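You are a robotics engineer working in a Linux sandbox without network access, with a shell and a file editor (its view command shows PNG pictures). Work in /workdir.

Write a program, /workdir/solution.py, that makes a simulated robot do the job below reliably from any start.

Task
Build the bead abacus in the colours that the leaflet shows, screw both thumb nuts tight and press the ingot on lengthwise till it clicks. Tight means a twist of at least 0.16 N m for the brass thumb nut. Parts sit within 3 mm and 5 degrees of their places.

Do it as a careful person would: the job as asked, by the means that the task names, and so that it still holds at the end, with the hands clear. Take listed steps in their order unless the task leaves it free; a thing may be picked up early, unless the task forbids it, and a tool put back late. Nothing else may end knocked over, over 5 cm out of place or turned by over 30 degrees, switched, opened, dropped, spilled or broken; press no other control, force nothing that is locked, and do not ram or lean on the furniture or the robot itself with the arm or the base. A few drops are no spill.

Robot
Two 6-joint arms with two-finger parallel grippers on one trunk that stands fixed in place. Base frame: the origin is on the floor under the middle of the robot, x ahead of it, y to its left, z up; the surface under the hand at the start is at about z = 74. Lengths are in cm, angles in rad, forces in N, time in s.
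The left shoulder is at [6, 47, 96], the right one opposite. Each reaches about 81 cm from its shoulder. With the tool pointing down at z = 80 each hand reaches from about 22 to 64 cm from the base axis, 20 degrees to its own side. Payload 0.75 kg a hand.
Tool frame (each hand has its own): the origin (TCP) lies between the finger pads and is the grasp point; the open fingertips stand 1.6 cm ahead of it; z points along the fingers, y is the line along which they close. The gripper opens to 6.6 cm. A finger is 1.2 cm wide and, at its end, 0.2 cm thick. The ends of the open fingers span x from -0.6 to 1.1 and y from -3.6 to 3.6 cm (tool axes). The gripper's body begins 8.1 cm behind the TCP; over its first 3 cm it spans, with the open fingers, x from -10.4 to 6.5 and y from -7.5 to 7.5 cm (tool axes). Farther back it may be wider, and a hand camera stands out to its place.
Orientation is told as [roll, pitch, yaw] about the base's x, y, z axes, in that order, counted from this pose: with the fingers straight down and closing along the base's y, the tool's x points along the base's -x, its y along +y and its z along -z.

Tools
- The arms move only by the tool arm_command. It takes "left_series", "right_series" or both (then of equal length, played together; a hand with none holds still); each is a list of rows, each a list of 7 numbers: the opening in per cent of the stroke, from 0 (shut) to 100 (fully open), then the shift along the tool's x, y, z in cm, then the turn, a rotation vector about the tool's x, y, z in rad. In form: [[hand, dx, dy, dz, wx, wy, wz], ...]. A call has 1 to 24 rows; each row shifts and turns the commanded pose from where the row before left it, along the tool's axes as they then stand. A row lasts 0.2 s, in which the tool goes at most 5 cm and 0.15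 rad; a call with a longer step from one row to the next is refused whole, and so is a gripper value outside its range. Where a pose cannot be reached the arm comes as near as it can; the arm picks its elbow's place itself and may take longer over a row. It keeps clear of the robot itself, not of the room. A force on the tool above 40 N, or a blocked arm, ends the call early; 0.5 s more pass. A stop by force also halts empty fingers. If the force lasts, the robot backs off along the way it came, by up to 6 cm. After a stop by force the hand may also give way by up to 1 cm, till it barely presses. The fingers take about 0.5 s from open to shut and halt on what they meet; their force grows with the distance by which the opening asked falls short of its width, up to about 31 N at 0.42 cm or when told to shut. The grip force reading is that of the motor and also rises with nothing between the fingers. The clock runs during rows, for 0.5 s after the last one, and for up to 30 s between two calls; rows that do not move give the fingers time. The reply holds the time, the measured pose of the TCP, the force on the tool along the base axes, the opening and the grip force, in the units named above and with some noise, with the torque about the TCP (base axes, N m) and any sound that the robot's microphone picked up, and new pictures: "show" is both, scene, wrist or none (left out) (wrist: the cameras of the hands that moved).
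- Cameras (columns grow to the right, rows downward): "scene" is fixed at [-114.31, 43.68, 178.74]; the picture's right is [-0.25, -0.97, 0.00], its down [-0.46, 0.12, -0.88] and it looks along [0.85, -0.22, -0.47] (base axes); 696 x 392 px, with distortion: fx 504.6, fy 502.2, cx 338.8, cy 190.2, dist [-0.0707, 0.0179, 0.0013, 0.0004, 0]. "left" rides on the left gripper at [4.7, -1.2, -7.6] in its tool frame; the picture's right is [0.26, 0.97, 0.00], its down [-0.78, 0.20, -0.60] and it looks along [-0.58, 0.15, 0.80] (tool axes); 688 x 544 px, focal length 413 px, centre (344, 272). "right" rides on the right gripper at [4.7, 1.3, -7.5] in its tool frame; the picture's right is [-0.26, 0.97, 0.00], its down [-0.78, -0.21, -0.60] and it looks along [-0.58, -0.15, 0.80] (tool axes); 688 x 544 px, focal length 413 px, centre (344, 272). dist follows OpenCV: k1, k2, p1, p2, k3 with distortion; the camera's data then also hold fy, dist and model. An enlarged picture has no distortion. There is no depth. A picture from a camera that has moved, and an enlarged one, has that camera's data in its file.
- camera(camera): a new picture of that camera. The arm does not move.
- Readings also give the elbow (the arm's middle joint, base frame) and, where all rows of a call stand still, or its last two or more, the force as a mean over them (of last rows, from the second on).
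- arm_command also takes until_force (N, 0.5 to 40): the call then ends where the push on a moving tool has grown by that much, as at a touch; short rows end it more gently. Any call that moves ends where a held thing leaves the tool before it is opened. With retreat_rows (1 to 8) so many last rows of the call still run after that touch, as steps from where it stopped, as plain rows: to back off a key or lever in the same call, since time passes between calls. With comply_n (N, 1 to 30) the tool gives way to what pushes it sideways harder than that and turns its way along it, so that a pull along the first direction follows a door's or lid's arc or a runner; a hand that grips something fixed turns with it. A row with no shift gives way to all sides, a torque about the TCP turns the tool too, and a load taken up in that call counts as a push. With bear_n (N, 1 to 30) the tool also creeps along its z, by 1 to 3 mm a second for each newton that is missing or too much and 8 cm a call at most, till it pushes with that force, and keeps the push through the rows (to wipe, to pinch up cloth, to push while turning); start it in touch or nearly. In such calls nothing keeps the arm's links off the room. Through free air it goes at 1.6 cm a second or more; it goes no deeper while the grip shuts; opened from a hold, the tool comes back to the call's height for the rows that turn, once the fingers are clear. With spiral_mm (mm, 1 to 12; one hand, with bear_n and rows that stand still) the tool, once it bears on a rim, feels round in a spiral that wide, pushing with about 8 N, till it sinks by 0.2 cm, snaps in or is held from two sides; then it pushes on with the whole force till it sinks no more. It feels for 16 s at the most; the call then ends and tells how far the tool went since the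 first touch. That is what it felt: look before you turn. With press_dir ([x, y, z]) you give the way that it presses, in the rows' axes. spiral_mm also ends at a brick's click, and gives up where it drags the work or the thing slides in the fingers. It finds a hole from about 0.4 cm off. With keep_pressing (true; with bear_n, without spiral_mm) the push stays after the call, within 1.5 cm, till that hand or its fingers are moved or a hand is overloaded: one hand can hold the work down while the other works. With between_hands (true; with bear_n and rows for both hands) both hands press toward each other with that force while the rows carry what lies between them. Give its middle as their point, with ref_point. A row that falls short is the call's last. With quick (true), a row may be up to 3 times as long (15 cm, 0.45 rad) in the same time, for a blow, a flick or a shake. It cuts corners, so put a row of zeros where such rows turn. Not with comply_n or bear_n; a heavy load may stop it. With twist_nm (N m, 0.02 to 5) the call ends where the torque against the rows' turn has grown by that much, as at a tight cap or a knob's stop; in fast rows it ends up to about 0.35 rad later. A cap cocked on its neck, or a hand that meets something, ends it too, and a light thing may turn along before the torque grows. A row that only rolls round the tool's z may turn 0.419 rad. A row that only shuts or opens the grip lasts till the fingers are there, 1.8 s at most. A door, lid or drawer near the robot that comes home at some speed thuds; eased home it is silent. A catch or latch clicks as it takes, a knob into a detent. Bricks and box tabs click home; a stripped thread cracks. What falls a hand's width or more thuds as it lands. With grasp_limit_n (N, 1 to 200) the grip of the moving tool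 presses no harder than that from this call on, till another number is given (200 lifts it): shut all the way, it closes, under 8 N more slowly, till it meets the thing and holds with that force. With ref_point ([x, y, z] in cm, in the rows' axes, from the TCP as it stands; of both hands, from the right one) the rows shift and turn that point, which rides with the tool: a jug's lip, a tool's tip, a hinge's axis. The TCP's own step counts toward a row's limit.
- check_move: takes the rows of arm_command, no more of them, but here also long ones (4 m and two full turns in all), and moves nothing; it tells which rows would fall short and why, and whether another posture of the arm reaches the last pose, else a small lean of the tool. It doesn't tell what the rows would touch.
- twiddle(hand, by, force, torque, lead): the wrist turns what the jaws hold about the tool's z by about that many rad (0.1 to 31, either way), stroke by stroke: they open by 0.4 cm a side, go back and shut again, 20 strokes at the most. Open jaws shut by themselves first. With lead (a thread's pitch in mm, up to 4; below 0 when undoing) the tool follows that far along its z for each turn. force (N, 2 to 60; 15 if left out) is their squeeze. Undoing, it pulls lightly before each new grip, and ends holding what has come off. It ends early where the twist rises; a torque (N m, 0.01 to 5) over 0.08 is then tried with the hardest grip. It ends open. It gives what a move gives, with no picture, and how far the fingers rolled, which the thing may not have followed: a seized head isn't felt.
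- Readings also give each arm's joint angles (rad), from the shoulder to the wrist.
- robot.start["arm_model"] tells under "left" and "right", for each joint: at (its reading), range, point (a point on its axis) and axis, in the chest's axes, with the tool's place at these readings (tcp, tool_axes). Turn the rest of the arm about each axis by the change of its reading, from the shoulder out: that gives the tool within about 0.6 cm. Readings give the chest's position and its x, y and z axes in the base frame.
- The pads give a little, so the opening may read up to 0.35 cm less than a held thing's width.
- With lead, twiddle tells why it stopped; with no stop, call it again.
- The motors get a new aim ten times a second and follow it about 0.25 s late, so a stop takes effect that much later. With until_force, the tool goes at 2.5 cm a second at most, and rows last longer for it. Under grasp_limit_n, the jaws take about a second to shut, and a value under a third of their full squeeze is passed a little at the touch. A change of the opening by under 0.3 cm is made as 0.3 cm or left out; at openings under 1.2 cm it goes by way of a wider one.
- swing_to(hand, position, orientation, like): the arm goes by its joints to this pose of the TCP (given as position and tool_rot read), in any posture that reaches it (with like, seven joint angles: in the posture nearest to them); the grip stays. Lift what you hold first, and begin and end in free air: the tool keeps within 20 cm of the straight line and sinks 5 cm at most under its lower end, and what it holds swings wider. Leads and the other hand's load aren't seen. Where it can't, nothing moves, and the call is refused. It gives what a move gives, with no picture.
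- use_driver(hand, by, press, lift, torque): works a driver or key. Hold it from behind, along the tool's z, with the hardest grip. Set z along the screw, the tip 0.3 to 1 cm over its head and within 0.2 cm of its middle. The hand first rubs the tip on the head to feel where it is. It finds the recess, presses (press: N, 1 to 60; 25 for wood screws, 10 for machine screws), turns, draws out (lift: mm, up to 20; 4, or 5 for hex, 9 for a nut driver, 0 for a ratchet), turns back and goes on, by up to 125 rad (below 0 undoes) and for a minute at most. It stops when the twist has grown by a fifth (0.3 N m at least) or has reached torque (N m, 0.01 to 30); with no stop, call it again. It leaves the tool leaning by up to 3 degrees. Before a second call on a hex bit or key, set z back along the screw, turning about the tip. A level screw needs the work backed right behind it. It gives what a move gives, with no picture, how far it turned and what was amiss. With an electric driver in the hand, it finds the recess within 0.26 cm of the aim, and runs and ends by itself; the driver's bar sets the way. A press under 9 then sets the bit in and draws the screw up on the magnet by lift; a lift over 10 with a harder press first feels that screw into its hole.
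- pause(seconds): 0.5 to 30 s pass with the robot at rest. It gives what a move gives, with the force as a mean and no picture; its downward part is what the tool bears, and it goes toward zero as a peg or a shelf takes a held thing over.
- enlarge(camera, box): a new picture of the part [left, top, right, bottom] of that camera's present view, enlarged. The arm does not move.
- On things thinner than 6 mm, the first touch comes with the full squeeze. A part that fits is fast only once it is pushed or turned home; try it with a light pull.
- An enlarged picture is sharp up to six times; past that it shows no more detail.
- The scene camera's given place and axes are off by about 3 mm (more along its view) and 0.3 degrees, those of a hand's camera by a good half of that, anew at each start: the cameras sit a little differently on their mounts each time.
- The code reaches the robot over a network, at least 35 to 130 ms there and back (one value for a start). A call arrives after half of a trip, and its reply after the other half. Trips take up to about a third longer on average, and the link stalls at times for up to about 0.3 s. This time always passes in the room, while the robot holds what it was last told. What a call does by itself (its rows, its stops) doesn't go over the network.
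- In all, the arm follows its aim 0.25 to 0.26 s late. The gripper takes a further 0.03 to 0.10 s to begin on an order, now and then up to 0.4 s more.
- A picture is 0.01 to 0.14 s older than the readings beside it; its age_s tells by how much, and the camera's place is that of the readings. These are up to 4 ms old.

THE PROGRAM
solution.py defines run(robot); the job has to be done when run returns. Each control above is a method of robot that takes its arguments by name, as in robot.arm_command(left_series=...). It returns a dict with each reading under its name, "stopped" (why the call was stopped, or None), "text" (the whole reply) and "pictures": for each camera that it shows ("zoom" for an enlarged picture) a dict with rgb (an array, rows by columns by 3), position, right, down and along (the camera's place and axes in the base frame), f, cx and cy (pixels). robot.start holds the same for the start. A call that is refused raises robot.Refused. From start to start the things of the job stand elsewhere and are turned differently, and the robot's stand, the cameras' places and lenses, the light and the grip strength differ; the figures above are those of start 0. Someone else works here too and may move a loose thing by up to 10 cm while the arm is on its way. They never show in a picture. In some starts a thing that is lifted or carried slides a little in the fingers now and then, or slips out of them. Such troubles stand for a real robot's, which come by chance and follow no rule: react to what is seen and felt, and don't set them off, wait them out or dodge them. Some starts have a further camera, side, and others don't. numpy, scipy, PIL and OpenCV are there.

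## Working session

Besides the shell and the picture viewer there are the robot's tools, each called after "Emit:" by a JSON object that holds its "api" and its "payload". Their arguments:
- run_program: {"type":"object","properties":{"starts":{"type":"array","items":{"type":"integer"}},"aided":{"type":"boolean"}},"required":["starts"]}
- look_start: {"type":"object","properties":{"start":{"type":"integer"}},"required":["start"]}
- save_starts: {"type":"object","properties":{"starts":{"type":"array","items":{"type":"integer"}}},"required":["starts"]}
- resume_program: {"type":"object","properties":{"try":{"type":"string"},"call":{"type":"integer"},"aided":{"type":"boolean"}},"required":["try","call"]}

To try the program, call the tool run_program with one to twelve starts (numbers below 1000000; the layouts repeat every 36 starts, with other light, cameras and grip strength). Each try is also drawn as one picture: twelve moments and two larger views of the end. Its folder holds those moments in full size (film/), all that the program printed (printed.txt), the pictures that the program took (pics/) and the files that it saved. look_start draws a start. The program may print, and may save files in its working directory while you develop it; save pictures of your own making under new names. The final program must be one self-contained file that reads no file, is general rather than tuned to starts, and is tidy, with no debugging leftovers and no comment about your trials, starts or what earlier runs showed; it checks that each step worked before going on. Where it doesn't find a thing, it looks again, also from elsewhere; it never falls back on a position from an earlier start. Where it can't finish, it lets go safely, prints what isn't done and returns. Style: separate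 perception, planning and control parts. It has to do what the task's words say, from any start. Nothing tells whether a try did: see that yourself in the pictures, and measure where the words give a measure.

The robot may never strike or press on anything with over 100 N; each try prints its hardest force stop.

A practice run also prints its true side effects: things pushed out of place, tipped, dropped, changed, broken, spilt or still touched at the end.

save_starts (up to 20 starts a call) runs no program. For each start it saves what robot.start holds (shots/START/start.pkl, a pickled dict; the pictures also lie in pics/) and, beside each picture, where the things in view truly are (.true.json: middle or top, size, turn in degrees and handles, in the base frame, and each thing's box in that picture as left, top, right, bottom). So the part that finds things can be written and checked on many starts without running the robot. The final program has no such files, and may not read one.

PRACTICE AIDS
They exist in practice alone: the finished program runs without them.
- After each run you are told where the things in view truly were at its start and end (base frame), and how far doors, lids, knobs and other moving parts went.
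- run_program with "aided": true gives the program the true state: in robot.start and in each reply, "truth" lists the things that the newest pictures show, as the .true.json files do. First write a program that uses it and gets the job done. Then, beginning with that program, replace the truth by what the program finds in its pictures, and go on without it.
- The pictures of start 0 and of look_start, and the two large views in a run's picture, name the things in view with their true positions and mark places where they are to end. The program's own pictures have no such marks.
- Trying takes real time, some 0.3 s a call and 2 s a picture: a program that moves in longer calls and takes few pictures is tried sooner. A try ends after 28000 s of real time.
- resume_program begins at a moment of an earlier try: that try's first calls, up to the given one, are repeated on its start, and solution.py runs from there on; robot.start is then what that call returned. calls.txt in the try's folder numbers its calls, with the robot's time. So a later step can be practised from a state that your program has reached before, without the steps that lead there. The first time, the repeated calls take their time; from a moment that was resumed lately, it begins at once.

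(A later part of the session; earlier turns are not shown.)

```bash
cd /workdir && cat tmp/drop.py; cat dev/tracer.py; cat dev/tap.py
```

```text
# experiment: how parts come to rest after a fall; where the robot's own guard stops the hand
import os,re,pickle,numpy as np
start=int(re.search(r'start(\d+)',os.getcwd()).group(1)) if re.search(r'start(\d+)',os.getcwd()) else int(abs(tap.start['left_position'][0])*100)
rng=np.random.default_rng(start)
def say(*a): print(*a,file=out,flush=True)
def guard(job):
    arm=job.arms[1]; res=[]
    arm.opening=S.opening_for('red'); arm.swing(S.pose([32,-25,92],S.tool_axes(0.)))
    T0=arm.model.forward(arm.command)
    def ok(T,op):
        rows=[]; P=T0
        for Q in (S.shifted(T,[14,0,6]),S.shifted(T,[8,0,0]),T):
            st=S.inv(P)@Q; rows.append([op,*map(float,st[:3,3]),*map(float,S.rotation_vector(st[:3,:3]))]); P=Q
        r=tap.check_move(right_series=rows); return r['text']
    lying=S.holds('red',False)[0]
    for i,h in enumerate(lying):
        for yaw in np.radians(np.arange(0,360,30)):
            T=S.upright(19,-25,74,yaw)@S.inv(h)
            if not arm.model.comfortable(arm.model.inverse(S.shifted(T,[[0,0,0],[14,0,6],[6,0,0]]))).all(): continue
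            lo,hi=13.,29.
            for _ in range(6):
                x=(lo+hi)/2; t=ok(S.upright(x,-25,74,yaw)@S.inv(h),65.)
                if 'short' in t or 'meet' in t: lo=x; last=t
                else: hi=x; last=locals().get('last','')
            res.append((h,yaw,hi,last)); say(i,round(np.degrees(yaw)),hi,repr(last[:160]),'|',repr(t[:60]))
    pickle.dump(res,open('guard.pkl','wb'))
def attempt(job):
    if abs(tap.start['right_position'][0]-28.43)<.02 and abs(tap.start['left_position'][0]-41.7)<.02: return guard(job)
    job.survey(); sc=job.scene
    job.steps=S.steps_for([('red','green','red')]*5)
    todo=[p for p in sc.parts if p.kind in ('nut','ingot')]+[p for p in sc.parts if p.kind in S.COLOURS][:2]+[p for p in sc.parts if p.kind in S.BARS]
    for part in todo:
        try:
            tilts=(0,) if part.kind in S.BARS else (int(rng.choice([-25,-15,0,10,20,28])),)
            best=None
            for tl in (tilts,(-25,0,20,35)):
              held=S.grasps(part.kind,tl,across=0.3*(part.kind in S.SMALL))[0]
              for arm in job.arms:
                tools,c=S.picks(arm,part,held,S.Room(sc,part))
                if c.min()<np.inf and (best is None or c.min()<best[0]): best=(c.min(),arm,tools[c.argmin()])
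              if best: break
            if not best: continue
            _,arm,tool=best; hand=job.hand(arm); hand.pick(part,tool)
            if part.kind in S.BARS:
                hand.rise(7); done=False
                for ang in (1.25,-1.25,1.0,-1.0):
                    T=S.shifted(arm.pose@S.pose(R=S.about(0,ang)),[0,0,1.5]); q=arm.model.inverse(T)
                    if arm.model.comfortable(q) and np.abs(q-arm.q).max()<1.7 and S.Room(sc).clearance(arm.model,np.linspace(arm.q,q,8),S.hand_balls(arm.sign,4),True).min()>0: done=True; break
                back=arm.q
                if done: arm.move(T,.4)
                arm.grip(5.5); arm.move(S.backed_off(arm.pose,4)); hand.rise(3); arm.follow([back]); how=(done,ang)
            else:
                hand.rise(4); ang=rng.uniform(-.9,.9)
                T=arm.pose@S.pose([0,0,1])@S.pose(R=S.rotation([rng.uniform(-.4,.4),ang,0]))@S.pose([0,0,-1]); q=arm.model.inverse(T); back=arm.q
                done=bool(arm.model.comfortable(q) and S.Room(sc).clearance(arm.model,np.linspace(arm.q,q,8),S.hand_balls(arm.sign,4),True).min()>0)
                if done: arm.move(T,.4)
                arm.grip(5.5); arm.follow([back]); how=(done,round(ang,2))
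            hand.held=None; hand.rise(3); tap.pause(seconds=1.5); r=tap.camera(camera=arm.side)
            nm='bead' if part.kind in S.COLOURS else part.kind
            l=sorted([t for t in r.get('truth',[]) if nm in t['name']],key=lambda t:np.linalg.norm(part.xy-t['centre'][:2]))
            say('DROP',tap.n-1,part.kind,part.xy.round(1),how,l[:1])
            if l and np.linalg.norm(part.xy-l[0]['centre'][:2])<9: part.pose=S.upright(*l[0]['centre'][:2],74,np.radians(l[0]['yaw'])); sc.parts.append(part)
        except S.Setback as e:
            say('setback',e); job.stand_clear()
    job.park(); say('ROUNDS from',tap.n); job.take_round(); job.take_round()
S.Job.attempt=attempt
"""dev only: logs what the program measures and decides"""
import numpy as np,time,traceback
def install(S,tap,out):
    def say(*a): print('%4d %6.1f'%(tap.n,state['t']()),*a,file=out,flush=True)
    def tm():
        return state['last']
    state={'t':tm,'last':0.,'fit':None,'nfit':0,'cum':0}
    def clock():
        r=tap.last
        if isinstance(r,dict) and 'time_s' in r:
            state['last']=r['time_s']
            if r is not state.get('r') and any(w in r['text'] for w in ('short','could not','near as','itself')): print('%4d %6.1f NOTE'%(tap.n,r['time_s']),r['text'][:200].replace('\n',' / '),file=out)
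            state['r']=r
    def v(a,n=2): return '['+' '.join('%.*f'%(n,x) for x in np.ravel(a))+']'
    def delta(T,E): return v(T[:3,3]-E[:3,3])+v(np.degrees(S.rotation_vector(T[:3,:3]@E[:3,:3].T)),1)
    def wrap(owner,name,after=None,before=None):
        f=getattr(owner,name)
        def g(*a,**k):
            clock(); c=before(*a,**k) if before else None
            try: r=f(*a,**k)
            except S.Setback as e:
                clock()
                if not getattr(e,'told',0) and not isinstance(e,S.Resisted): e.told=1; say('!!!! SETBACK in',name,':',e)
                raise
            clock()
            if after: after(r,c,*a,**k)
            return r
        setattr(owner,name,g)
    def fitted(r,c,view,shape,expected,*a,**k): state['fit']=r; state['nfit']+=1
    wrap(S,'fit_pose',fitted)
    def sp(r,c,*a,**k): state['fit']=r
    wrap(S,'search_pose',sp)
    def fs(): f=state['fit']; n=state['nfit']; state['nfit']=0; return 'sup %.2f n %d%s'%(f.support,f.count,' x%d'%n if n>1 else '')
    def zero(*a,**k): state['nfit']=0
    def truth(name,T,h):
        r=tap.last; l=[t for t in r.get('truth',[]) if name in t['name']] if isinstance(r,dict) else []
        if not l or T is None: return ''
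        c=S.apply(T,[0,0,h/2]); t=min(l,key=lambda t:np.linalg.norm(c-t['centre']))
        return '' if np.linalg.norm(c-t['centre'])>3 else ' -true'+v(c-t['centre'])+(' tilt %d'%t['tilt'] if t['tilt']>1 else '')
    nm=lambda k:'bead' if k in S.COLOURS else k
    wrap(S,'locate_part',lambda r,c,view,scene,part:say('  part',part.kind,fs(),'NONE' if r is None else delta(r,part.pose),truth(nm(part.kind),r,S.SIZE[part.kind][2])),zero)
    wrap(S,'locate_foot',lambda r,c,view,scene,*a,**k:say('  foot',fs(),'NONE' if r is None else delta(r,scene.foot.pose),truth('foot',r,17.4)),zero)
    wrap(S,'locate_held',lambda r,c,view,tool,part:say('  held',fs(),'NONE' if r is None else v(r[:3,3])+' d'+delta(r,part.pose)+truth(nm(part.kind),tool@r,S.SIZE[part.kind][2])),zero)
    wrap(S,'locate_mounted',lambda r,c,view,scene,foot,slot,**k:say('  mounted',slot.kind,fs(),'NONE' if r is None else delta(r,slot.pose)),zero)
    wrap(S,'locate_nut',lambda r,c,view,e:say('  nut',fs(),'NONE' if r is None else delta(r,e)+' intool'+v((np.linalg.inv(view.blockers[0][1])@r)[:3,3])),zero)
    wrap(S,'stayed_put',lambda r,c,b,a,*x:say('  CAUGHT' if not r else '  MISS loose','rise %.2f'%(a.eye[2]-b.eye[2])))
    def tw0(arm,t,p): state['cum0']=arm.rolled; return arm.pose
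    def tw(r,c,arm,t,p): state['cum']+=arm.rolled-state['cum0']; say('  TIGHTEN %.3f'%t,r,'CUM %.2f w %.2f tw %.2f F %.1f z %.2f'%(state['cum'],arm.width,arm.reply[arm.side+'_moment'][2],arm.push,arm.pose[2,3]),'drift',v((S.apply(arm.pose,p)-S.apply(c,p))@arm.pose[:3,:3]))
    wrap(S.Arm,'twist_up',tw,tw0); wrap(S.Hand,'start_nut',None,lambda *a,**k:state.update(cum=0))
    wrap(S,'read_leaflet',lambda r,c,*a:say('leaflet',[x and ''.join(y[0] for y in x) for x in r]))
    wrap(S.Arm,'aim',lambda r,c,arm,*a,**k:say('  aim off %.2f in %d lean %.1f'%(r,tap.n-c,np.degrees(S.lean_of(arm.pose)))),lambda *a,**k:tap.n)
    wrap(S.Arm,'sink',lambda r,c,arm,d,*a:say('  sink %.2f ->'%d,v(arm.pose[:3,3]-c),'F %.1f'%arm.push),lambda arm,*a:arm.pose[:3,3])
    wrap(S.Arm,'press',lambda r,c,arm,f,over:say('  press F %.1f'%arm.push,v(arm.pose[:2,3]-over),'z %.2f'%arm.pose[2,3],arm.sounds[-20:]))
    wrap(S.Arm,'roll',lambda r,c,arm,angle,**k:(state.update(cum=state['cum']+(angle if arm.opening==0 else 0)),say('  roll %.3f at %.3f tw %.2f F %.1f w %.2f'%(angle,arm.rolled,arm.reply[arm.side+'_moment'][2],arm.push,arm.width),v(arm.pose[:3,3]))))
    wrap(S.Arm,'grip',lambda r,c,arm,o:o==0 and say('  grip w %.2f'%arm.width))
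    wrap(S.Hand,'settle',lambda r,c,h,tool,point,**k:say('  settle in %d'%(tap.n-c),v(S.apply(h.arm.pose,point)-S.apply(tool,point))),lambda *a,**k:tap.n)
    wrap(S.Hand,'travel',lambda r,c,h,tool:say('  travel',v(tool[:3,3],0),'err',v(h.arm.pose[:3,3]-tool[:3,3],1),'%.1fs'%(state['last']-c)),lambda *a:state['last'])
    wrap(S.Hand,'perform',None,lambda h,t:say('TASK',h.arm.side,t.part.kind,v(t.part.xy,1),'tilt %.0f'%np.degrees(S.lean_of(t.tool)),'cost %.1f'%t.cost,'slot '+v(t.slot.pose[[0,2],3],1) if t.slot else 'to '+v(t.goal[:2,3],0)))
    wrap(S.Hand,'thread',lambda r,c,h,slot,foot:say('  thread','MISS' if r is None else 'depth %.2f'%(S.tip_of(slot)-h.height_in(r))))
    for n in ('refasten','pick','set_down','fit','finish','slide_down','snap','screw','take_nut'):
        if hasattr(S.Hand,n): wrap(S.Hand,n)
    wrap(S.Job,'survey',lambda r,c,j:say('SURVEY rounds',j.rounds,'foot',v(j.scene.foot.xy,1),'%.0f'%np.degrees(S.yaw_of(j.scene.foot.pose)),dict(S.Counter(p.kind for p in j.scene.parts)),'mounted',len(j.scene.mounted)))
    wrap(S.Job,'inspect',lambda r,c,j,slots:say('SEEN',len(r),'of',len(slots),'seated',sum(S.is_seated(*i) for i in r.items())))
    wrap(S.Job,'calibrate',lambda r,c,j,shots:say('CAL',j.calibrated,*[v(np.degrees(a.offsets),1)+v((np.linalg.inv(a.told_mount)@a.mount)[:3,3]) for a in j.arms]))
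    wrap(S.Job,'attempt')
    return say
"""dev only: logs every call; can replay a logged try first"""
import pickle,cv2,os,numpy as np,time
class Refused(Exception): pass
def read(d):
    L=[]
    with open(d+'/log.pkl','rb') as f:
        try:
            while True: L.append(pickle.load(f))
        except (EOFError,pickle.UnpicklingError): pass
    return L
def fill(r):
    r=dict(r); r['pictures']={c:dict(p,rgb=cv2.imread(p['file'])[...,::-1].copy()) for c,p in r['pictures'].items()}; return r
class End(BaseException): pass
class Tap:
    def __init__(s,robot,replay=None,upto=10**9,log=True):
        s.robot=robot; s.n=0; s.Refused=robot.Refused if robot else Refused; s.old=read(replay)[:upto+1] if replay else []; s.f=open('log.pkl','wb') if log else None; s.last=None; s.diverged=None
        s.start=s._do('start',{})
    def _do(s,name,k):
        if s.n<len(s.old):
            e=s.old[s.n]
            if e[0]!=name: raise End(f'replay diverged at {s.n}: {e[0]} vs {name}')
            r=e[2] if isinstance(e[2],str) else fill(e[2])
        elif s.robot is None: raise End('log ended')
        else:
            try: r=s.robot.start if name=='start' else getattr(s.robot,name)(**k)
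            except s.Refused as x: r=str(x)
            d=r
            if not isinstance(r,str):
                d=dict(r); d['pictures']={}
                for c,p in r['pictures'].items():
                    fn=os.path.abspath(f'im{s.n:04d}_{c}.png'); cv2.imwrite(fn,p['rgb'][...,::-1],[cv2.IMWRITE_PNG_COMPRESSION,1]); d['pictures'][c]={**{a:b for a,b in p.items() if a!='rgb'},'file':fn}
            e=(name,k,d)
        if s.f: pickle.dump(e,s.f); s.f.flush()
        s.n+=1; s.last=r
        if isinstance(r,str): raise s.Refused(r)
        return r
    def __getattr__(s,name): return lambda **k:s._do(name,k)
```

```bash
cd /workdir && cat src/f_seen_close.py src/j_job.py
```

```text
# ---------------------------------------------------------------- perception: close up

NEARLY_UPRIGHT = np.array([0.4, 0.4, 0.15, 0.005, 0.005, 0.03])     # likely error of the foot's pose


def search_pose(view, shape, expected, freedom, shifts, spread=8, enough=0.75, **options):
    """Fits a shape from one start after another, till one fit is convincing."""
    best = Fit(expected)
    for shift in sorted(shifts, key=norm):
        fit = fit_pose(view, shape, shifted(expected, shift), freedom, spread=spread, **options)
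        best = max(best, fit, key=lambda fit: fit.support * (fit.count >= 25))
        if best.support > enough:
            break
    return best


def looks_like(view, kind, T):
    """Whether a body whose outline fits has the right colour, rather than a rival's of its shape."""
    own = ON_EDGE.get(kind, kind)
    rivals = COLOURS if own in COLOURS else (own,)
    return material([view], (SHAPES[kind], T), (*rivals, "table")) == own


def fit_loose(view, scene, part):
    """Two fits of a loose part: at the height where it lay, and at that which its size tells."""
    around = [(scene.shape_of(other), other.pose) for other in [scene.foot, *scene.parts]
              if other is not part and other.gap(part.xy) < 12]
    turn = 0.0 if part.kind in ROUND else 0.2 if part.kind == "ingot" else 0.05
    shape = SHAPES[part.kind]
    level = search_pose(view, shape, part.pose, np.array([0.5, 0.5, 0.06, 0, 0, turn]),
                        grid([-0.6, 0, 0.6], [-0.6, 0, 0.6], [0]), blockers=around)
    sight = Part(part.kind, level.pose).middle - view.eye
    sized = search_pose(view, shape, level.pose, np.array([0.4, 0.4, 0.4, 0, 0, turn]),
                        np.outer([-0.7, -0.35, 0, 0.35, 0.7], sight / sight[2]), spread=3, enough=0.9,
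                        blockers=around)
    return level, sized


def excess_height(view, scene, part):
    """How much too high a part seems to lie; None if that is unsure, as with a nut's gleaming rim."""
    sized = fit_loose(view, scene, part)[1]
    sure = part.kind != "nut" and sized.support > 0.8 and looks_like(view, part.kind, sized.pose)
    return sized.pose[2, 3] - part.pose[2, 3] if sure else None


def locate_part(view, scene, part):
    """A loose part's exact pose; None if it no longer lies where it did."""
    level, sized = fit_loose(view, scene, part)
    fits = max(level.support, sized.support - 0.1) > 0.42
    return level.pose if fits and looks_like(view, part.kind, level.pose) else None


def locate_foot(view, scene, expected, held=(), reach=2):
    """The foot's pose, as this view has it; None if it isn't within some mm times `reach`."""
    steps = 0.7 * np.arange(-reach, reach + 1)
    shifts = grid(steps, steps, [-0.45, 0, 0.45] if reach else [0])
    fit = search_pose(view, scene.shape_of(scene.foot), expected, NEARLY_UPRIGHT,
                      shifts[norm(shifts, axis=1) <= 0.81 * reach], blockers=held)
    return fit.pose if fit.support > 0.55 and fit.count > 50 else None


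def locate_held(view, tool, part):
    """The pose in the tool frame of a part between the fingers; None if it isn't there."""
    skew = 0.15 if part.kind == "ingot" else 0.02
    shifts = grid([-0.6, 0, 0.6], [0], [-0.5, 0, 0.5]) @ tool[:3, :3].T
    fit = search_pose(view, SHAPES[part.kind], tool @ part.pose,
                      np.array([0.3, 0.1, 0.2, 0.015, 0.05, skew]), shifts, axes=tool[:3, :3])
    return inv(tool) @ fit.pose if fit.support > 0.5 else None


def locate_nut(view, expected):
    """The pose of a nut on its stud, between the open fingers; None if it isn't there."""
    fit = search_pose(view, SHAPES["nut"], expected, np.array([0.4, 0.4, 0.25, 0, 0, 0]),
                      grid([-0.35, 0, 0.35], [-0.35, 0, 0.35], [0]))
    return fit.pose if fit.support > 0.5 else None


def stayed_put(before, after, shape, T, held):
    """Whether the second view shows a body's edges as the first did, and in the same places."""
    T = fit_pose(before, shape, T, NEARLY_UPRIGHT, blockers=[held], spread=8).pose
    points, normals = visible_edges(before, shape, T, [held])
    carried = (held[0], after.frame @ inv(before.frame) @ held[1])
    both = after.inside(after.project(points), 6) & ~after.hidden(points, [*after.blockers, carried])
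    across = normals[both, None] * np.arange(-4, 5)[:, None]

    def profiles(view, slack=0):
        shades = np.log(view.sample(view.rgb, view.project(points[both])[:, None] + across + slack) + 10)
        shades = (shades - shades.mean(1, keepdims=True)).reshape(len(shades), -1)
        return shades / np.hypot(norm(shades, axis=1, keepdims=True), 0.15)

    first = profiles(before)
    likeness = max((first * profiles(after, slack)).sum() for slack in grid([-1, 0, 1], [-1, 0, 1]))
    return likeness > 0.7 * (first**2).sum()


def locate_mounted(view, scene, foot, slot):
    """The pose in the foot of a slot's part, if one of the right kind is on that pin.

    Nuts and the ingot are also looked for above their seats, where they stand till fastened.
    """
    heights = (0, 0.3, 0.6) if slot.kind in FASTENED else (0,)
    turn = 0.3 * (slot.kind == "ingot")
    fit = search_pose(view, SHAPES[slot.kind], foot @ slot.pose, np.array([0.1, 0.1, 0.15, 0, 0, turn]),
                      np.outer(heights, UP), spread=5,
                      blockers=[(scene.shape_of(scene.foot, but=[slot]), foot)])
    return inv(foot) @ fit.pose if fit.support > 0.5 and looks_like(view, slot.kind, fit.pose) else None


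def is_seated(slot, seen):
    """Whether a part with this pose in the foot is within 3 mm and 5 degrees of its place."""
    off = inv(slot.pose) @ seen
    return norm(off[:3, 3]) < 0.3 and abs(yaw_of(off)) < rad(5)
# ---------------------------------------------------------------- the job

TABLE = 74.0
KIT_SIZE = 20           # loose parts: fifteen beads, beam, rail, two nuts and the ingot
PATIENCE = 6            # attempts in a row that may get no further
UNUSABLE_DATA = (ValueError, IndexError, ArithmeticError, cv2.error)    # raised by a hopeless picture
STEP_NAMES = ["the first row of beads", "the second row of beads", "the third row of beads",
              "the fourth row of beads", "the beam", "the upper row of beads", "the top rail",
              "the thumb nuts", "the ingot"]


class Job:
    def __init__(self, robot):
        self.arms = [Arm(robot, side) for side in ("left", "right")]
        self.arms[0].partner, self.arms[1].partner = self.arms[::-1]
        self.busy = None            # the one arm that isn't parked
        self.scene = None
        self.steps = None
        self.steps_done = 0
        self.rounds = 0
        self.calibrated = False

    def hand(self, arm):
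        """This arm's hand, with the other one out of its way."""
        if self.busy is not arm:
            self.park()
        self.busy = arm
        return Hand(arm, self.scene)

    def park(self):
        if arm := self.busy:
            Hand(arm, self.scene).park()
            self.busy = None

    def look(self, marks, facings, distances, bodies, tried):
        """A view of the marks from a place that hasn't been tried."""
        arms = sorted(self.arms, key=lambda arm: arm is not self.busy)
        plan = plan_look(arms, self.scene, marks, facings, distances, bodies, tried)
        if plan is None:
            raise Setback("there is no place to look from")
        arm, tool = plan
        hand = self.hand(arm)
        arm.opening = FULL_OPENING
        hand.travel(tool)
        view = arm.view()
        tried.append(view.eye)
        return view

    # taking stock

    def take_round(self):
        """Pictures of the whole table, as (arm, picture, joint readings)."""
        shots = []
        for arm in self.arms:
            arm.opening = FULL_OPENING
            arm.swing(station(arm, *PARKED))
        for arm in self.arms:
            for tool in round_of_views(arm, self.rounds):
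                arm.move(tool, speed=1.0)
                shots.append((arm, *arm.snapshot()))
            arm.move(station(arm, *PARKED), speed=1.0)
        self.rounds += 1
        return shots

    def calibrate(self, shots):
        for arm in self.arms:
            arm.mount = camera_mount([picture for a, picture, _ in shots if a is arm], arm.told_mount)
        offsets = calibrate([(arm.model, arm.mount, q, arm.view_of(picture, q))
                             for arm, picture, q in shots], TABLE)
        for arm in self.arms if offsets else ():
            arm.offsets = offsets[arm.model]
        self.calibrated = offsets is not None

    def survey(self):
        """Finds all things afresh; looks again from elsewhere while any is missing."""
        self.park()
        shots, known = [], self.scene
        for _ in range(2):
            shots += self.take_round()
            if not self.calibrated:
                self.calibrate(shots)
            views = [arm.view_of(picture, q) for arm, picture, q in shots]
            leaflet = known.leaflet if self.steps else find_leaflet(views, TABLE)
            foot = find_foot(views, TABLE)
            if not self.calibrated or leaflet is None or foot is None:
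                continue
            self.scene = Scene(views, TABLE, leaflet, foot, known)
            if len(self.scene.parts) + len(self.scene.mounted) >= KIT_SIZE:
                break
        if self.scene is known:
            raise Setback("the kit and its leaflet aren't to be seen")

    def read_steps(self):
        """Reads the leaflet, till all rows are clear and agree with the beads on the table."""
        scene, sights, tried = self.scene, [], []
        unread, beads = BEAD_STEPS, Counter(part.kind for part in scene.parts if part.kind in COLOURS)
        for _ in range(6):
            marks = on_sheet(scene.leaflet, np.vstack([unread + [side, 0] for side in (-5, 0, 4)]))
            view = self.look(marks, [(scene.leaflet @ SHEET)[:3, 2]], (32, 40),
                             [(scene.shape_of(scene.foot), scene.foot.pose)], tried)
            if (leaflet := locate_leaflet(view, scene.leaflet)) is not None:
                sights.append((view, leaflet))
                scene.leaflet = upright(*leaflet[:2, 3], scene.table, yaw_of(leaflet))
            rows = read_leaflet(sights)
            if all(rows) and not beads - Counter(sum(rows, ())):
                self.steps = steps_for(rows)
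                return
            unread = BEAD_STEPS if all(rows) else BEAD_STEPS[[row is None for row in rows]]
        raise Setback("the leaflet can't be read")

    def inspect(self, slots):
        """The poses in the foot of the parts that show on these slots' pins, from one side or another."""
        scene, seen, tried = self.scene, {}, []
        for _ in range(3):
            unsure = [slot for slot in slots if slot not in seen or not is_seated(slot, seen[slot])]
            if not unsure:
                break
            foot = scene.foot.pose
            marks = np.vstack([apply(foot @ slot.pose, rectangle(*SIZE[slot.kind]) * [0.6, 0.6, 1])
                               for slot in unsure])
            facings = [foot[:3, :3] @ [0, side * 0.7, 0.7] for side in (-1, 1)]
            view = self.look(marks, facings, (20, 27), [(scene.shape_of(scene.foot, slots), foot)], tried)
            foot = locate_foot(view, scene, foot)
            if foot is not None:
                scene.place_foot(foot)
                found = {slot: locate_mounted(view, scene, foot, slot) for slot in unsure}
                seen.update({slot: T for slot, T in found.items() if T is not None})
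        return seen

    # building

    def planner(self):
        return Planner(self.arms, self.scene, sum(self.steps, []))

    def take_up(self, step):
        """Finds out whether parts that are missing from the table have got onto their pins."""
        scene = self.scene
        missing = (Counter(slot.kind for slot in self.planner().slots)
                   - Counter(ON_EDGE.get(part.kind, part.kind) for part in scene.parts))
        slots = [slot for slot in step if slot not in scene.mounted and slot.kind in missing]
        for slot, seen in self.inspect(slots).items():
            if slot.kind in FASTENED and (task := self.planner().plan_regrip(slot, seen)):
                self.hand(task.arm).refasten(task)
                self.inspect([slot])
            elif slot.kind not in FASTENED and is_seated(slot, seen):
                scene.mounted.append(slot)

    def build_step(self, step):
        for _ in range(25):
            if all(slot in self.scene.mounted for slot in step):
                break
            task = self.planner().next_task(step, self.busy)
            if task is None:
                raise Setback("a part is missing or out of reach")
            self.hand(task.arm).perform(task)
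            if task.part is self.scene.foot or task.part.kind in ON_EDGE:
                self.survey()
            elif task.slot and task.slot.kind == "nut":
                self.inspect([task.slot])
        seen = self.inspect(step)
        amiss = [slot for slot in step if slot not in seen or not is_seated(slot, seen[slot])]
        if amiss:
            self.scene.mounted[:] = [slot for slot in self.scene.mounted if slot not in amiss]
            raise Setback("not all parts show in their places")

    def stand_clear(self):
        """Lets go of whatever is in the hand, and parks the arm."""
        if self.busy:
            hand = Hand(self.busy, self.scene)
            hand.let_go(room=0.8 * (self.busy.opening == 0))
            hand.rise(LIFT)
        self.park()

    @property
    def progress(self):
        return self.steps_done + (len(self.scene.mounted) if self.scene else 0)

    def attempt(self):
        """Takes stock and builds on from where the work stands."""
        self.stand_clear()
        self.survey()
        if self.steps is None:
            self.read_steps()
        for step in self.steps[self.steps_done:]:
            self.take_up(step)
            self.build_step(step)
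            self.steps_done += 1
        self.park()


def run(robot):
    job, furthest, patience = Job(robot), 0, PATIENCE
    while patience:
        try:
            job.attempt()
            print("The abacus is built.")
            return
        except (Setback, *UNUSABLE_DATA) as setback:
            print("Setback:", setback)
        patience = PATIENCE if job.progress > furthest else patience - 1
        furthest = max(furthest, job.progress)
    with suppress(Setback, *UNUSABLE_DATA):
        job.stand_clear()
    print("Not done:", ", ".join(STEP_NAMES[job.steps_done:]) or "parking the arms")
```

```bash
cd /workdir && cat src/g_planning.py
```

```text
# ---------------------------------------------------------------- planning: room to move


def hand_balls(sign, opening):
    """Balls (x, y, z, radius) that enclose a hand with a little to spare, in its tool frame."""
    balls = [(x, y, -9.3, 2.2) for x in (-1.9, 1.9) for y in np.linspace(-6.1, 6.1, 6)]
    balls += [(5.3, -1.3 * sign, -8.4, 2.2), (4.0, 0, -11.5, 2.6)]
    balls += [(x, 0, -12.6, 3.5) for x in (-9, -6, -3)] + [(0, 0, z, 4.2) for z in (-13.5, -17, -20)]
    for z in (1.3, 0.6, -0.3, -1.4, -2.8, -4.4, -6.2):
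        half_width, half_thick = 0.7 + 0.28 * (1.6 - z), 0.12 + 0.17 * (1.6 - z)
        balls += [(i * (half_width - half_thick), j * (opening / 2 + half_thick), z, half_thick + 0.15)
                  for i in (-1, 0, 1) for j in (-1, 1)]
    return np.array(balls)


def part_balls(kind, held):
    """The same for a part with the pose `held` in the tool frame."""
    length, width, height = SIZE[kind]
    radius = min(width / 2, 1.5)
    centres = grid(*(np.linspace(radius - size / 2, size / 2 - radius, int(size / 2))
                     for size in (length, width)), [height / 2])
    if kind == "foot":
        centres = np.vstack([centres, grid(RODS + POSTS, [0], [5, 8, 11, 14, 16.5])])
    return np.insert(apply(held, centres), 3, radius, axis=1)


def forearm_points(elbow, wrist):
    return wrist[..., None, :] + np.linspace(0.15, 0.75, 4)[:, None] * (elbow - wrist)[..., None, :]


def swept_rings(model, q):
    """The room, with some to spare, of an arm whose upright hand turns: (centre, reach, radius)."""
    elbow, wrist, tool = model.links(q)
    rings = {(z, round(np.hypot(x, y), 1), radius) for x, y, z, radius in hand_balls(1, 4.0)}
    return ([(tool[:3, 3] - z * UP, reach, radius + 1.5) for z, reach, radius in rings]
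            + [(point, 0.0, 5.5) for point in forearm_points(elbow, wrist)])


DECK_EDGE = 17.6         # the robot's own deck overhangs the table up to this x


class Room:
    """What an arm has to keep clear of: upright prisms, rings, the leaflet and strange things."""
    OWN_BODY = [(upright(0, 0, 78), (2 * DECK_EDGE, 130, 5.5), 0.0),
                (upright(6, 47, 0), (17, 17, 100), 8.5), (upright(6, -47, 0), (17, 17, 100), 8.5)]

    def __init__(self, scene, without=None, foot=None, girth=0.0, rings=()):
        """`foot` puts the foot elsewhere; a `girth` boxes in all that is to be built on it."""
        self.scene, self.rings = scene, rings
        self.foot = foot = scene.foot.pose if foot is None else foot
        parts = [part for part in scene.parts if part is not without]
        self.prisms = list(self.OWN_BODY)
        if without is not scene.foot:
            parts += [Part("foot", foot)] + [Part(p.kind, foot @ p.pose) for p in scene.mounted]
            pins = [(x, 0.3, top) for x, top in PIN_TOP.items()]
            pins += [(x, *step) for x in POSTS for step in ((1.05, BEAM_SEAT), (0.62, RAIL_SEAT))]
            self.prisms += [(foot @ upright(x, 0, 0), (2 * radius, 2 * radius, top), radius)
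                            for x, radius, top in pins]
        if girth:
            self.prisms.append((foot, (2 * POSTS[1] + girth + 1, girth, PIN_TOP[0]), 0.0))
        self.prisms += [(part.pose, SIZE[part.kind], corner_of(part.kind)) for part in parts]

    def clearance(self, model, q, balls, over_table=False):
        """The least gap, up to 3 cm, that the hand and forearm leave at each row of angles."""
        elbow, wrist, tool = model.links(q)
        points = np.concatenate([apply(tool, balls[:, :3]), forearm_points(elbow, wrist)], 1)
        radii = np.append(balls[:, 3], [4.0] * 4)
        gap = (apply(inv(self.scene.leaflet), points) @ LEAFLET.planes[:, :3].T
               + LEAFLET.planes[:, 3]).max(-1) - 0.7
        height = points[..., 2] - self.scene.table
        cells = Plan.cell(points[..., :2])
        for top, distance in self.scene.to_clutter.items():
            gap = np.minimum(gap, np.hypot(distance[cells], np.maximum(height - top, 0)))
        if over_table:
            gap = np.minimum(gap, height)
        for centre, reach, radius in self.rings:
            aside = np.maximum(norm(points[..., :2] - centre[:2], axis=-1) - reach, 0)
            gap = np.minimum(gap, np.hypot(aside, points[..., 2] - centre[2]) - radius)
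        for T, size, corner in self.prisms:
            past = np.maximum(np.abs(points[..., 2] - T[2, 3] - size[2] / 2) - size[2] / 2, 0)
            near = past < radii + 3
            aside = outline_gap(points[near][:, :2], T, size, corner)
            gap[near] = np.minimum(gap[near], np.hypot(np.maximum(aside, 0), past[near]))
        return np.minimum((gap - radii).min(1), 3.0)

    def strain(self, model, tools, balls, want=1.2):
        """A cost for each series of tool poses: endless if one is out of reach or collides.

        A series that begins where something has gone wrong before costs more.
        """
        q = model.inverse(tools)
        cost = np.full(tools.shape[:-3], np.inf)
        usable = model.comfortable(q).all(-1)
        if usable.any():
            q = q[usable]
            gap = self.clearance(model, q.reshape(-1, 6), balls).reshape(q.shape[:2]).min(1)
            awkward = ((q[..., 3] / 0.8) ** 2 + (q[..., 5] / 2.6) ** 4
                       + 300 * np.maximum(q[..., 1] - 1.12, 0) ** 2
                       + 10 * np.maximum(0.95 - q[..., 2], 0) ** 2
                       + 5 * np.maximum(0.7 - q[..., 4], 0) ** 2).max(1)
            cost[usable] = np.where(gap > 0, awkward + 4 * np.maximum(1 - gap / want, 0) ** 2, np.inf)
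        for miss in self.scene.misses:
            off = inv(miss) @ tools[..., 0, :, :]
            alike = off[..., 0, 0] * (norm(off[..., :3, 3], axis=-1) < 2)
            cost += 4 * (alike > 0.8) + 2 * (alike > 0.997)
        return cost

    def route(self, model, start, goal, balls):
        """The shortest clear way by a few via points, as joint angles; None if there is none."""
        def drawn_back(q, heights, pulls):
            T = model.forward(q)
            inward = np.append((model.shoulder - T[:3, 3])[:2], 0)
            shifts = [UP * (z - T[2, 3]) + inward / norm(inward) * pull
                      for z, pull in product(heights, pulls) if z > T[2, 3] + 1]
            found = model.inverse(shifted(T, np.reshape(shifts, (-1, 3))))
            return [[via] for via in found if model.comfortable(via) and abs(via[5] - q[5]) < 1]

        def raised(q):
            """The shoulder alone lifts the hand, which leans it but is never out of reach."""
            return [[q - lift * np.eye(6)[1]] for lift in (0.15, 0.3, 0.45, 0.6)]

        def length(way):
            return sum(np.abs((b - a) * [50, 50, 35, 25, 25, 15]).max() + 4 for a, b in zip(way, way[1:]))

        def is_clear(a, b, spare):
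            """Near its ends a way may be as narrow as these are; elsewhere it has room to spare."""
            key = a.tobytes() + b.tobytes()
            if key not in known:
                q = np.linspace(a, b, int(length([a, b]) / 1.5))
                known[key] = model.forward(q)[:, :3, 3], self.clearance(model, q, balls, True)
            places, gaps = known[key]
            allowed = [gap - 0.3 + spare * norm(places - end, axis=1) / 13 for gap, end in ends]
            return (gaps >= np.minimum(np.minimum(*allowed), spare)).all()

        both = np.array([start, goal])
        ends = list(zip(self.clearance(model, both, balls, True), model.forward(both)[:, :3, 3]))
        heights, known = self.scene.table + np.array([8, 14, 21, 25, 30]), {}
        first, last = ([[]] + drawn_back(q, heights, (0, 5, 12)) for q in both)
        middle = [[]] + drawn_back((start + goal) / 2, heights[2:], (0, 10, 20))
        choices = (first, middle, last), (first + raised(start), middle, last + raised(goal))
        for spare, vias in product((2.0, 1.2, 0.6), choices):
            for way in sorted(([start, *a, *b, *c, goal] for a, b, c in product(*vias)), key=length):
                if all(is_clear(a, b, spare) for a, b in zip(way, way[1:])):
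                    return way[1:]
        return None


# ---------------------------------------------------------------- planning: grasps and moves

TURNS = rad(np.arange(0, 360, 15))
LOOK_BACK = 6.0                 # how far the hand stands back from a part to look at it
LIFT = 4.0                      # how far a part is lifted before it is carried
GIRTH, SAFE_GIRTH = 3.0, 4.2    # the abacus's thickness, and that with room for a misplaced foot
PAD_MIDDLE = 0.3                # along the tool's x; round things are held most surely there
STROKE = (-2.8, 2.6)            # the wrist's roll at the start and the end of a stroke on a nut
TOPPLE = rad(42)                # a bar that is let go with this lean falls flat
GRIP_HEIGHTS = {"nut": (0.9, 0.45), "ingot": (1.5, 0.75), "foot": (15.6, 14.5),    # of the grip, of the tips
                **dict.fromkeys(ON_EDGE, (2.0, 1.4))}


def steps_for(rows):
    """The building steps, each a list of slots: parts with their poses in the foot's frame."""
    heights = [FOOT_SIZE[2] + 1.6 * level for level in range(4)] + [BEAM_SEAT + SIZE["beam"][2]]
    *lower, upper = ([Part(colour, upright(x, 0, z)) for colour, x in zip(row, RODS)]
                     for row, z in zip(rows, heights))
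    return [*lower, [Part("beam", upright(0, 0, BEAM_SEAT))], upper,
            [Part("rail", upright(0, 0, RAIL_SEAT))],
            [Part("nut", upright(x, 0, RAIL_TOP)) for x in POSTS],
            [Part("ingot", upright(0, 0, RAIL_TOP))]]


def grip_width(kind):
    return 0.56 if kind == "foot" else SIZE[kind][1] - 0.1


def opening_for(kind):
    """How far the fingers open to go round a part."""
    return grip_width(kind) + (1.5 if kind in ROUND else 1.9)


def grasps(kind, tilts, offsets=(0,), skews=(0,), across=0.0):
    """Ways to hold a part: its poses in the tool frame as it lies and once gripped, and costs.

    The grip is `offsets` along the part from its middle, and `across` the pads from the tool's axis.
    """
    height, tips = GRIP_HEIGHTS.get(kind, (0.9, 0.3))
    tilt, offset, skew = grid(rad(tilts), offsets, rad(skews)).T
    along = 1.6 + (tips - height + 0.6 * np.abs(np.sin(tilt)) - across * np.sin(tilt)) / np.cos(tilt)
    on_pads = pose(np.outer(along, [0, 0, 1]) + [across, 0, 0])
    lying, gripped = (on_pads @ inv(pose(np.outer(offset, [1, 0, 0]) + UP * height, tool_axes(yaw, tilt)))
                      for yaw in (skew, skew * (kind not in BARS)))
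    liked = rad(15) if kind in COLOURS else 0.0
    askew = (skew != 0) & (kind != "foot")
    return lying, gripped, ((tilt - liked) / 0.5) ** 2 + (offset / 4) ** 2 + 5.0 * askew


def toppling_holds(kind):
    """Grasps of a bar on edge, which count it as gripped in the place that it will fall over into."""
    lying, _, cost = grasps(kind, (-15, 0, 10, 20, 28, 35), (-7.5, -4, 0, 4, 7.5))
    _, thickness, height = SIZE[kind]
    falls = [pose([0, side * height / 2, 0.1], about(0, side * TOPPLE)) @ pose([0, side * thickness / 2, 0])
             for side in (-1, 1)]
    gripped = np.vstack([lying @ inv(fall) for fall in falls])
    balls = np.vstack([hand_balls(sign, opening_for(kind)) for sign in (-1, 1)])
    lowest = (apply(inv(gripped), balls[:, :3])[..., 2] - balls[:, 3]).min(1)
    return np.vstack([lying, lying]), gripped, np.where(lowest > -0.1, np.tile(cost, 2), np.inf)


def holds(kind, for_fitting):
    """The grasps for a job. Just to move a part, the hand may lean more and grip it off its middle."""
    if kind in ON_EDGE and not for_fitting:
        return toppling_holds(kind)
    if for_fitting and kind in COLOURS:
        return grasps(kind, (-15, 0, 10, 20, 30), across=PAD_MIDDLE)
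    if for_fitting:
        return grasps(kind, (0, 10) if kind == "rail" else (0,))
    return grasps(kind, (-35, -25, -15, 0, 10, 20, 28, 35, 41, 46, 50),
                  (-7.5, -4, 0, 4, 7.5) if kind in BARS else (0,),
                  (0,) if kind in ROUND else range(0, 180, 15) if kind == "foot" else (-18, 0, 18),
                  across=PAD_MIDDLE * (kind in SMALL))


def tool_poses(kind, T, held):
    """The tool's poses with a part at T: by hold, and by the turns that leave the part alike."""
    turns = TURNS if kind in ROUND else np.array([0, np.pi])
    return T @ pose(R=about(2, turns)) @ inv(held)[:, None]


def backed_off(tool, distance):
    return shifted(tool, -distance * tool[..., :3, 2])


def lifted(tool):
    """Where the tool takes a part from the table: up, and out from under the deck."""
    return shifted(tool, LIFT * UP + np.maximum(DECK_EDGE + 4 - tool[..., :1, 3], 0) * [1, 0, 0])


def tip_of(slot):
    """The height in the foot of the first pin that a part meets on the way to this slot."""
    return PIN_TOP[slot.pose[0, 3]]


def release_height(slot):
    """The height in the foot at which a part's underside is when it is left to itself."""
    return tip_of(slot) - 1.4 if slot.kind in COLOURS else slot.pose[2, 3] + 0.2


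def over_pin(slot, foot, height, tool, held):
    """The tool pose, turned like `tool`, that has the held part at this height on the slot's pin."""
    yaw = yaw_of(inv(foot) @ tool @ held)
    yaw -= 0.0 if slot.kind in ROUND else wrap(yaw, np.pi)
    return foot @ upright(slot.pose[0, 3], 0, height, yaw) @ inv(held)


def cheapest(tools, cost):
    """For each hold the best turn: its tool pose and its cost."""
    best = cost.argmin(1)
    return tools[np.arange(len(best)), best], cost.min(1)


def picks(arm, part, held, room):
    """For each hold the tool pose in which to pick a part up or set it down, and its cost."""
    tools = tool_poses(part.kind, part.pose, held)
    way = [backed_off(tools, d) for d in (0, 1.5, 3.5, LOOK_BACK)] + [lifted(tools)]
    balls = hand_balls(arm.sign, opening_for(part.kind))
    return cheapest(tools, room.strain(arm.model, np.stack(way, -3), balls))


def fittings(arm, slot, held, room):
    """For each hold the tool pose with the part's underside at its pin's tip, and its cost.

    For a nut the camera should see the abacus from the side, and the wrist have room to turn.
    """
    tools = tool_poses(slot.kind, room.foot @ upright(slot.pose[0, 3], 0, tip_of(slot)), held)
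    way = [shifted(tools, UP * dz) for dz in (0, 3.5, release_height(slot) - tip_of(slot))]
    balls = hand_balls(arm.sign, grip_width(slot.kind) + 0.8)
    cost = room.strain(arm.model, np.stack(way, -3), balls, want=0.7)
    if slot.kind == "nut":
        rolled = np.nan_to_num(arm.model.inverse(tools)[..., 5] * arm.model.signs[5])
        cost += 8 * (tools[..., :3, 0] @ room.foot[:3, 0]) ** 2 + 10 * np.maximum(rolled - 0.8, 0) ** 2
    return cheapest(tools, cost)


def steadying(arm, room):
    """The tool pose in which to hold the rail's end, clear of the other hand's rings, and its cost."""
    held = grasps("rail", (-40, -33, -26, -19, 19, 26, 33, 40), (-8.5, 8.5))[0]
    tools, cost = picks(arm, Part("rail", room.foot @ upright(0, 0, RAIL_SEAT)), held, room)
    return tools[cost.argmin()], cost.min()


@dataclass
class Task:
    """Pick a part with this tool pose, then fit it in `slot`, or let go at `drop` to have it at `goal`."""
    cost: float
    arm: object
    part: Part
    tool: np.ndarray
    slot: Part = None
    drop: np.ndarray = None
    goal: np.ndarray = None


def cheapest_task(tasks):
    return min((task for task in tasks if task.cost < np.inf), key=lambda task: task.cost, default=None)


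class Planner:
    """Decides which arm takes which part next, and where it puts it."""

    def __init__(self, arms, scene, slots):
        self.arms, self.scene = arms, scene
        self.slots = [slot for slot in slots if slot not in scene.mounted]

    def fittings(self, arm, slot, foot):
        """An arm's tool poses and costs for a slot; for a nut, the other has to steady the abacus."""
        held, _, cost = holds(slot.kind, for_fitting=True)
        tools, end = fittings(arm, slot, held, Room(self.scene, foot=foot))
        if slot.kind == "nut" and end[0] < np.inf:
            rings = swept_rings(arm.model, arm.model.inverse(shifted(tools[0], -0.5 * UP)))
            end += steadying(arm.partner, Room(self.scene, foot=foot, rings=rings))[1]
        return tools, cost + end

    def plan_fitting(self, slots, parts, foot, busy=None, girth=0.0):
        """The easiest way to put one of the parts straight into one of the slots."""
        tasks = []
        for arm, kind in product(self.arms, dict.fromkeys(part.kind for part in parts)):
            held = holds(kind, for_fitting=True)[0]
            ends = [(slot, self.fittings(arm, slot, foot)[1]) for slot in slots if slot.kind == kind]
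            for part in (part for part in parts if ends and part.kind == kind):
                tools, start = picks(arm, part, held, Room(self.scene, part, foot, girth))
                for slot, end in ends:
                    total = start + end + 2.0 * (arm is not busy)
                    tasks.append(Task(total.min(), arm, part, tools[total.argmin()], slot))
        return cheapest_task(tasks)

    def plan_regrip(self, slot, seen):
        """How to grip a part that stands on its pin with the pose `seen`, but isn't fastened."""
        part, tasks = Part(slot.kind, self.scene.foot.pose @ seen), []
        for arm in self.arms:
            (tool,), (cost,) = self.fittings(arm, slot, self.scene.foot.pose)
            tasks.append(Task(cost, arm, part, shifted(tool, UP * (seen[2, 3] - tip_of(slot))), slot))
        return cheapest_task(tasks)

    def plan_carry(self, part, goals, is_useful=lambda goal: True):
        """A way to carry a part to one of the first goals that are any use."""
        lying, gripped, cost = holds(part.kind, for_fitting=False)
        room = Room(self.scene, without=part)
        starts = {arm: picks(arm, part, lying, Room(self.scene) if part.kind == "foot" else room)
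                  for arm in self.arms}
        tasks = []
        for goal in goals:
            for arm, (tools, start) in starts.items():
                usable = np.flatnonzero(start < np.inf)
                if len(usable) and norm(goal[:2, 3] - arm.model.shoulder[:2]) < 74:
                    drops, end = picks(arm, Part(part.kind, goal), gripped[usable], room)
                    total = (cost + start)[usable] + end
                    best = total.argmin()
                    if total[best] < np.inf and is_useful(goal):
                        tasks.append(Task(total[best], arm, part, tools[usable[best]],
                                          drop=drops[best], goal=goal))
            if len(tasks) >= 8:
                break
        return cheapest_task(tasks)

    def fitters(self, slot, foot):
        """The arms that can fill a slot with the foot at this pose, each with its cost per hold."""
        costs = {arm: self.fittings(arm, slot, foot)[1] for arm in self.arms}
        return {arm: cost for arm, cost in costs.items() if cost.min() < np.inf}

    def spots(self, part, arms, foot, away_from=()):
        """Free poses on the table within easy reach of one of the arms, nearest first."""
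        scene = self.scene
        yaws = [0.0] if part.kind in ROUND else TURNS[:12:2]
        x, y, yaw = grid(np.arange(24, 56, 2.0), np.arange(-50, 51, 2.0), yaws).T
        poses = pose(np.stack([x, y, np.full_like(x, scene.table)], 1), about(2, yaw))
        points = apply(poses, np.insert(Part(part.kind, np.eye(4)).outline, 2, 0, axis=1))
        xy = points[..., :2]
        reach = np.min([norm(poses[:, :2, 3] - arm.model.shoulder[:2], axis=1) for arm in arms], 0)
        gaps = [other.gap(xy) - 2.0 for other in scene.parts if other is not part]
        gaps += [other.gap(xy) - 6.0 for other in away_from]
        if part is not scene.foot:
            gaps += [Part("foot", T).gap(xy) - 4.0 for T in (foot, scene.foot.pose)]
        gaps += [distance[Plan.cell(xy)] - 3.0 for distance in (scene.to_edge, *scene.to_clutter.values())]
        gaps += [-apply(inv(scene.leaflet), points)[..., 1] - 5.0]
        way = norm(poses[:, :2, 3] - part.xy, axis=1)
        free = (np.min(gaps, (0, 2)) > 0) & (reach > 27) & (reach < 57) & (way > 2)
        return poses[free][(way + 0.8 * np.abs(reach - 42))[free].argsort()][:300]

    def plan_nearer(self, part, slots, foot, away_from=()):
        """A carry after which the part can go straight into one of the slots."""
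        ends = {}
        for slot in (slot for slot in slots if slot.kind == part.kind):
            for arm, cost in self.fitters(slot, foot).items():
                ends[arm] = np.minimum(cost, ends.get(arm, np.inf))
        if not ends:
            return None
        held, room = holds(part.kind, for_fitting=True)[0], Room(self.scene, part, foot, SAFE_GIRTH + 0.6)

        def is_useful(goal):
            return any((picks(arm, Part(part.kind, goal), held, room)[1] + cost).min() < cost.min() + 4
                       for arm, cost in ends.items())

        return self.plan_carry(part, self.spots(part, ends, foot, away_from), is_useful)

    def plan_supply(self, slots, busy):
        """Fit a part if one lies right; else bring one to where it does, or make room round one."""
        foot, parts = self.scene.foot.pose, self.scene.parts
        wanted = [part for part in parts if any(part.kind == slot.kind for slot in slots)]
        task = self.plan_fitting(slots, wanted, foot, busy)
        for part in wanted:
            task = task or self.plan_nearer(part, slots, foot)
        for part, other in product(wanted, parts):
            if other is not part and other.gap(part.outline).min() < 4:
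                task = task or self.plan_nearer(other, self.slots, foot, away_from=[part])
        return task

    def serves(self, site):
        """Whether with the foot there either arm can fill each slot, and one at least those on top."""
        kinds = {(slot.kind not in COLOURS and slot.kind, slot.pose[0, 3]): slot for slot in self.slots}
        return all(len(self.fitters(slot, site)) > (slot.kind not in FASTENED) for slot in kinds.values())

    def in_the_way(self, site):
        """The parts that lie on a site, or so near that the foot would box them in."""
        gaps = {part: Part("foot", site).gap(part.outline).min() for part in self.scene.parts}
        margin, girth = (-np.inf, GIRTH) if site is self.scene.foot.pose else (1.5, SAFE_GIRTH)
        return [part for part in sorted(gaps, key=gaps.get) if gaps[part] < margin
                or gaps[part] < 10 and not self.plan_fitting(self.slots, [part], site, girth=girth)]

    def sites(self):
        """Poses for the foot between the arms, first those where little has to be cleared away."""
        scene = self.scene

        def cost(site):
            foot = Part("foot", site)
            crowd = sum(np.clip(1.3 - foot.gap(part.outline).min() / 5, 0, 1) for part in scene.parts)
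            return crowd + ((site[0, 3] - 29) / 3) ** 2 + (site[1, 3] / 2.5) ** 2

        def is_free(site):
            cells = Plan.cell(Part("foot", site).outline)
            return min(scene.to_edge[cells].min() - 2, scene.to_clutter[3.0][cells].min() - 1) > 0

        sites = [upright(x, y, scene.table, yaw)
                 for x, y, yaw in grid(np.arange(27, 39), [-2, 0, 2], rad([80, 90, 100]))]
        return filter(self.serves, [scene.foot.pose, *sorted(filter(is_free, sites), key=cost)])

    def plan_siting(self):
        """The next carry on the way to having the foot at a good site; None if there is none to do."""
        foot, stuck = self.scene.foot, []
        for site in islice(self.sites(), 10):
            blocking = self.in_the_way(site)
            if not blocking and site is foot.pose:
                return None
            tasks = ((self.plan_nearer(part, self.slots, site) for part in blocking) if blocking
                     else [self.plan_carry(foot, [site])])
            if task := next(filter(None, tasks), None):
                return task
            stuck = stuck or [Part("foot", site), *blocking]
        return self.plan_carry(foot, self.spots(foot, self.arms, foot.pose, stuck))

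    def next_task(self, step, busy):
        """What to do next for the slots of this step; None if nothing can be done."""
        slots, foot = [slot for slot in step if slot in self.slots], self.scene.foot.pose
        for bar in (part for part in self.scene.parts if part.kind in ON_EDGE):
            flat = Part(ON_EDGE[bar.kind], bar.pose)
            if task := self.plan_carry(bar, self.spots(flat, self.arms, foot)):
                return task
        if self.scene.mounted:
            return self.plan_supply(slots, busy) or self.plan_siting()
        return self.plan_siting() or self.plan_supply(slots, busy)


# ---------------------------------------------------------------- planning: where to look from

ROUND_OF_VIEWS = [(29, 16, 106, -8, -19, 6), (33, 38, 108, 19, -25, 34), (55, 30, 113, 106, -40, 15),
                  (51, 45, 104, -75, -25, 25), (37, 39, 111, -105, -27, 1), (24, 36, 108, -72, -22, 0)]
PARKED = (30, 45, 104, -30, 0, 0)


def station(arm, x, y, z, heading, tilt, roll):
    """A tool pose of the left arm, given in cm and degrees, or its mirror image for the right."""
    return pose([x, arm.sign * y, z], tool_axes(*rad([arm.sign * heading, tilt, arm.sign * roll])))


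def round_of_views(arm, count):
    """Poses that show the table on this arm's side; each further round looks from elsewhere."""
    change = [(0, 0, 0, 0, 0, 0), (1, -5, 1, 12, 4, -15), (-1, 3, 1, -12, 2, 20)][count % 3]
    tools = np.array([station(arm, *np.add(place, change)) for place in ROUND_OF_VIEWS])
    return tools[arm.model.comfortable(arm.model.inverse(tools))]


def shown(arm, tools, marks, in_hand):
    """For each tool pose, which marks are in the picture and not behind the shapes in the hand."""
    local = apply(inv(tools), marks).reshape(-1, 3)
    lens = Camera(arm.first_picture, arm.mount)
    visible = lens.inside(lens.project(local), 15) & ~lens.hidden(local, in_hand, margin=0.3)
    return visible.reshape(len(tools), -1)


def plan_look(arms, scene, marks, facings, distances, bodies, tried):
    """An arm and its pose to see marks from about one of the directions, past the given bodies.

    It keeps away from the camera places that have been `tried`.
    """
    R = tool_axes(*grid(TURNS, rad(np.arange(-30, 61, 15)), rad([-45, 0, 45])).T)
    options = []
    for (rank, arm), distance in product(enumerate(arms), distances):
        sight = [-1.5, 0, 12] - arm.mount[:3, 3]
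        sight = R @ sight / norm(sight)
        eyes = marks.mean(0) - distance * sight
        tools = pose(eyes - R @ arm.mount[:3, 3], R)
        visible = shown(arm, tools, marks, [(finger_shape(FULL_OPENING), np.eye(4))])
        cost = (Room(scene).strain(arm.model, tools[:, None], hand_balls(arm.sign, FULL_OPENING), want=3)
                + (np.arccos((-sight @ np.transpose(facings)).max(1) * 0.999) / 0.5) ** 2 + 1.5 * rank
                + sum(6 * np.exp(-(norm(eyes - eye, axis=1) / 12) ** 2) for eye in tried)
                + np.where(tools[:, 2, 3] < scene.table + 12, np.inf, 0))
        for k in (cost - 10 * visible.mean(1)).argsort()[:20]:
            clear = ~Camera(arm.first_picture, tools[k] @ arm.mount).hidden(marks, bodies)
            options.append((cost[k] - 10 * (visible[k] & clear).mean(), arm, tools[k]))
    cost, arm, tool = min(options, key=lambda option: option[0])
    return (arm, tool) if cost < np.inf else None


def plan_sighting(arm, scene, slot, tool, held, tried):
    """A pose above the pins, turned like `tool`, in which they show past the held part."""
    shifts = grid([-4, -2, 0, 2], [-5, -3.5, -2, 0, 2, 3.5, 5], [2.0, 3.5, 5.0, 7.0])
    level = about(2, yaw_of(tool))
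    tools = shifted(tool, shifts @ level.T + UP * (max(PIN_TOP.values()) - tip_of(slot)))
    marks = np.array([[x, 0, top - depth] for depth in (0, 2, 6) for x, top in PIN_TOP.items()])
    worth = np.repeat([2.0, 0.7, 0.7], len(PIN_TOP)) * (1 + 2 * (marks[:, 0] == slot.pose[0, 3]))
    marks = apply(scene.foot.pose, marks)
    in_hand = [(finger_shape(grip_width(slot.kind)), np.eye(4)), (SHAPES[slot.kind], held)]
    cost = (Room(scene).strain(arm.model, tools[:, None], hand_balls(arm.sign, grip_width(slot.kind)))
            + 0.5 * norm(shifts, axis=1) - shown(arm, tools, marks, in_hand) @ worth
            + sum(4 * np.exp(-(norm(tools[:, :3, 3] - T[:3, 3], axis=1) / 2) ** 2) for T in tried))
    return tools[cost.argmin()] if cost.min() < np.inf else None
```

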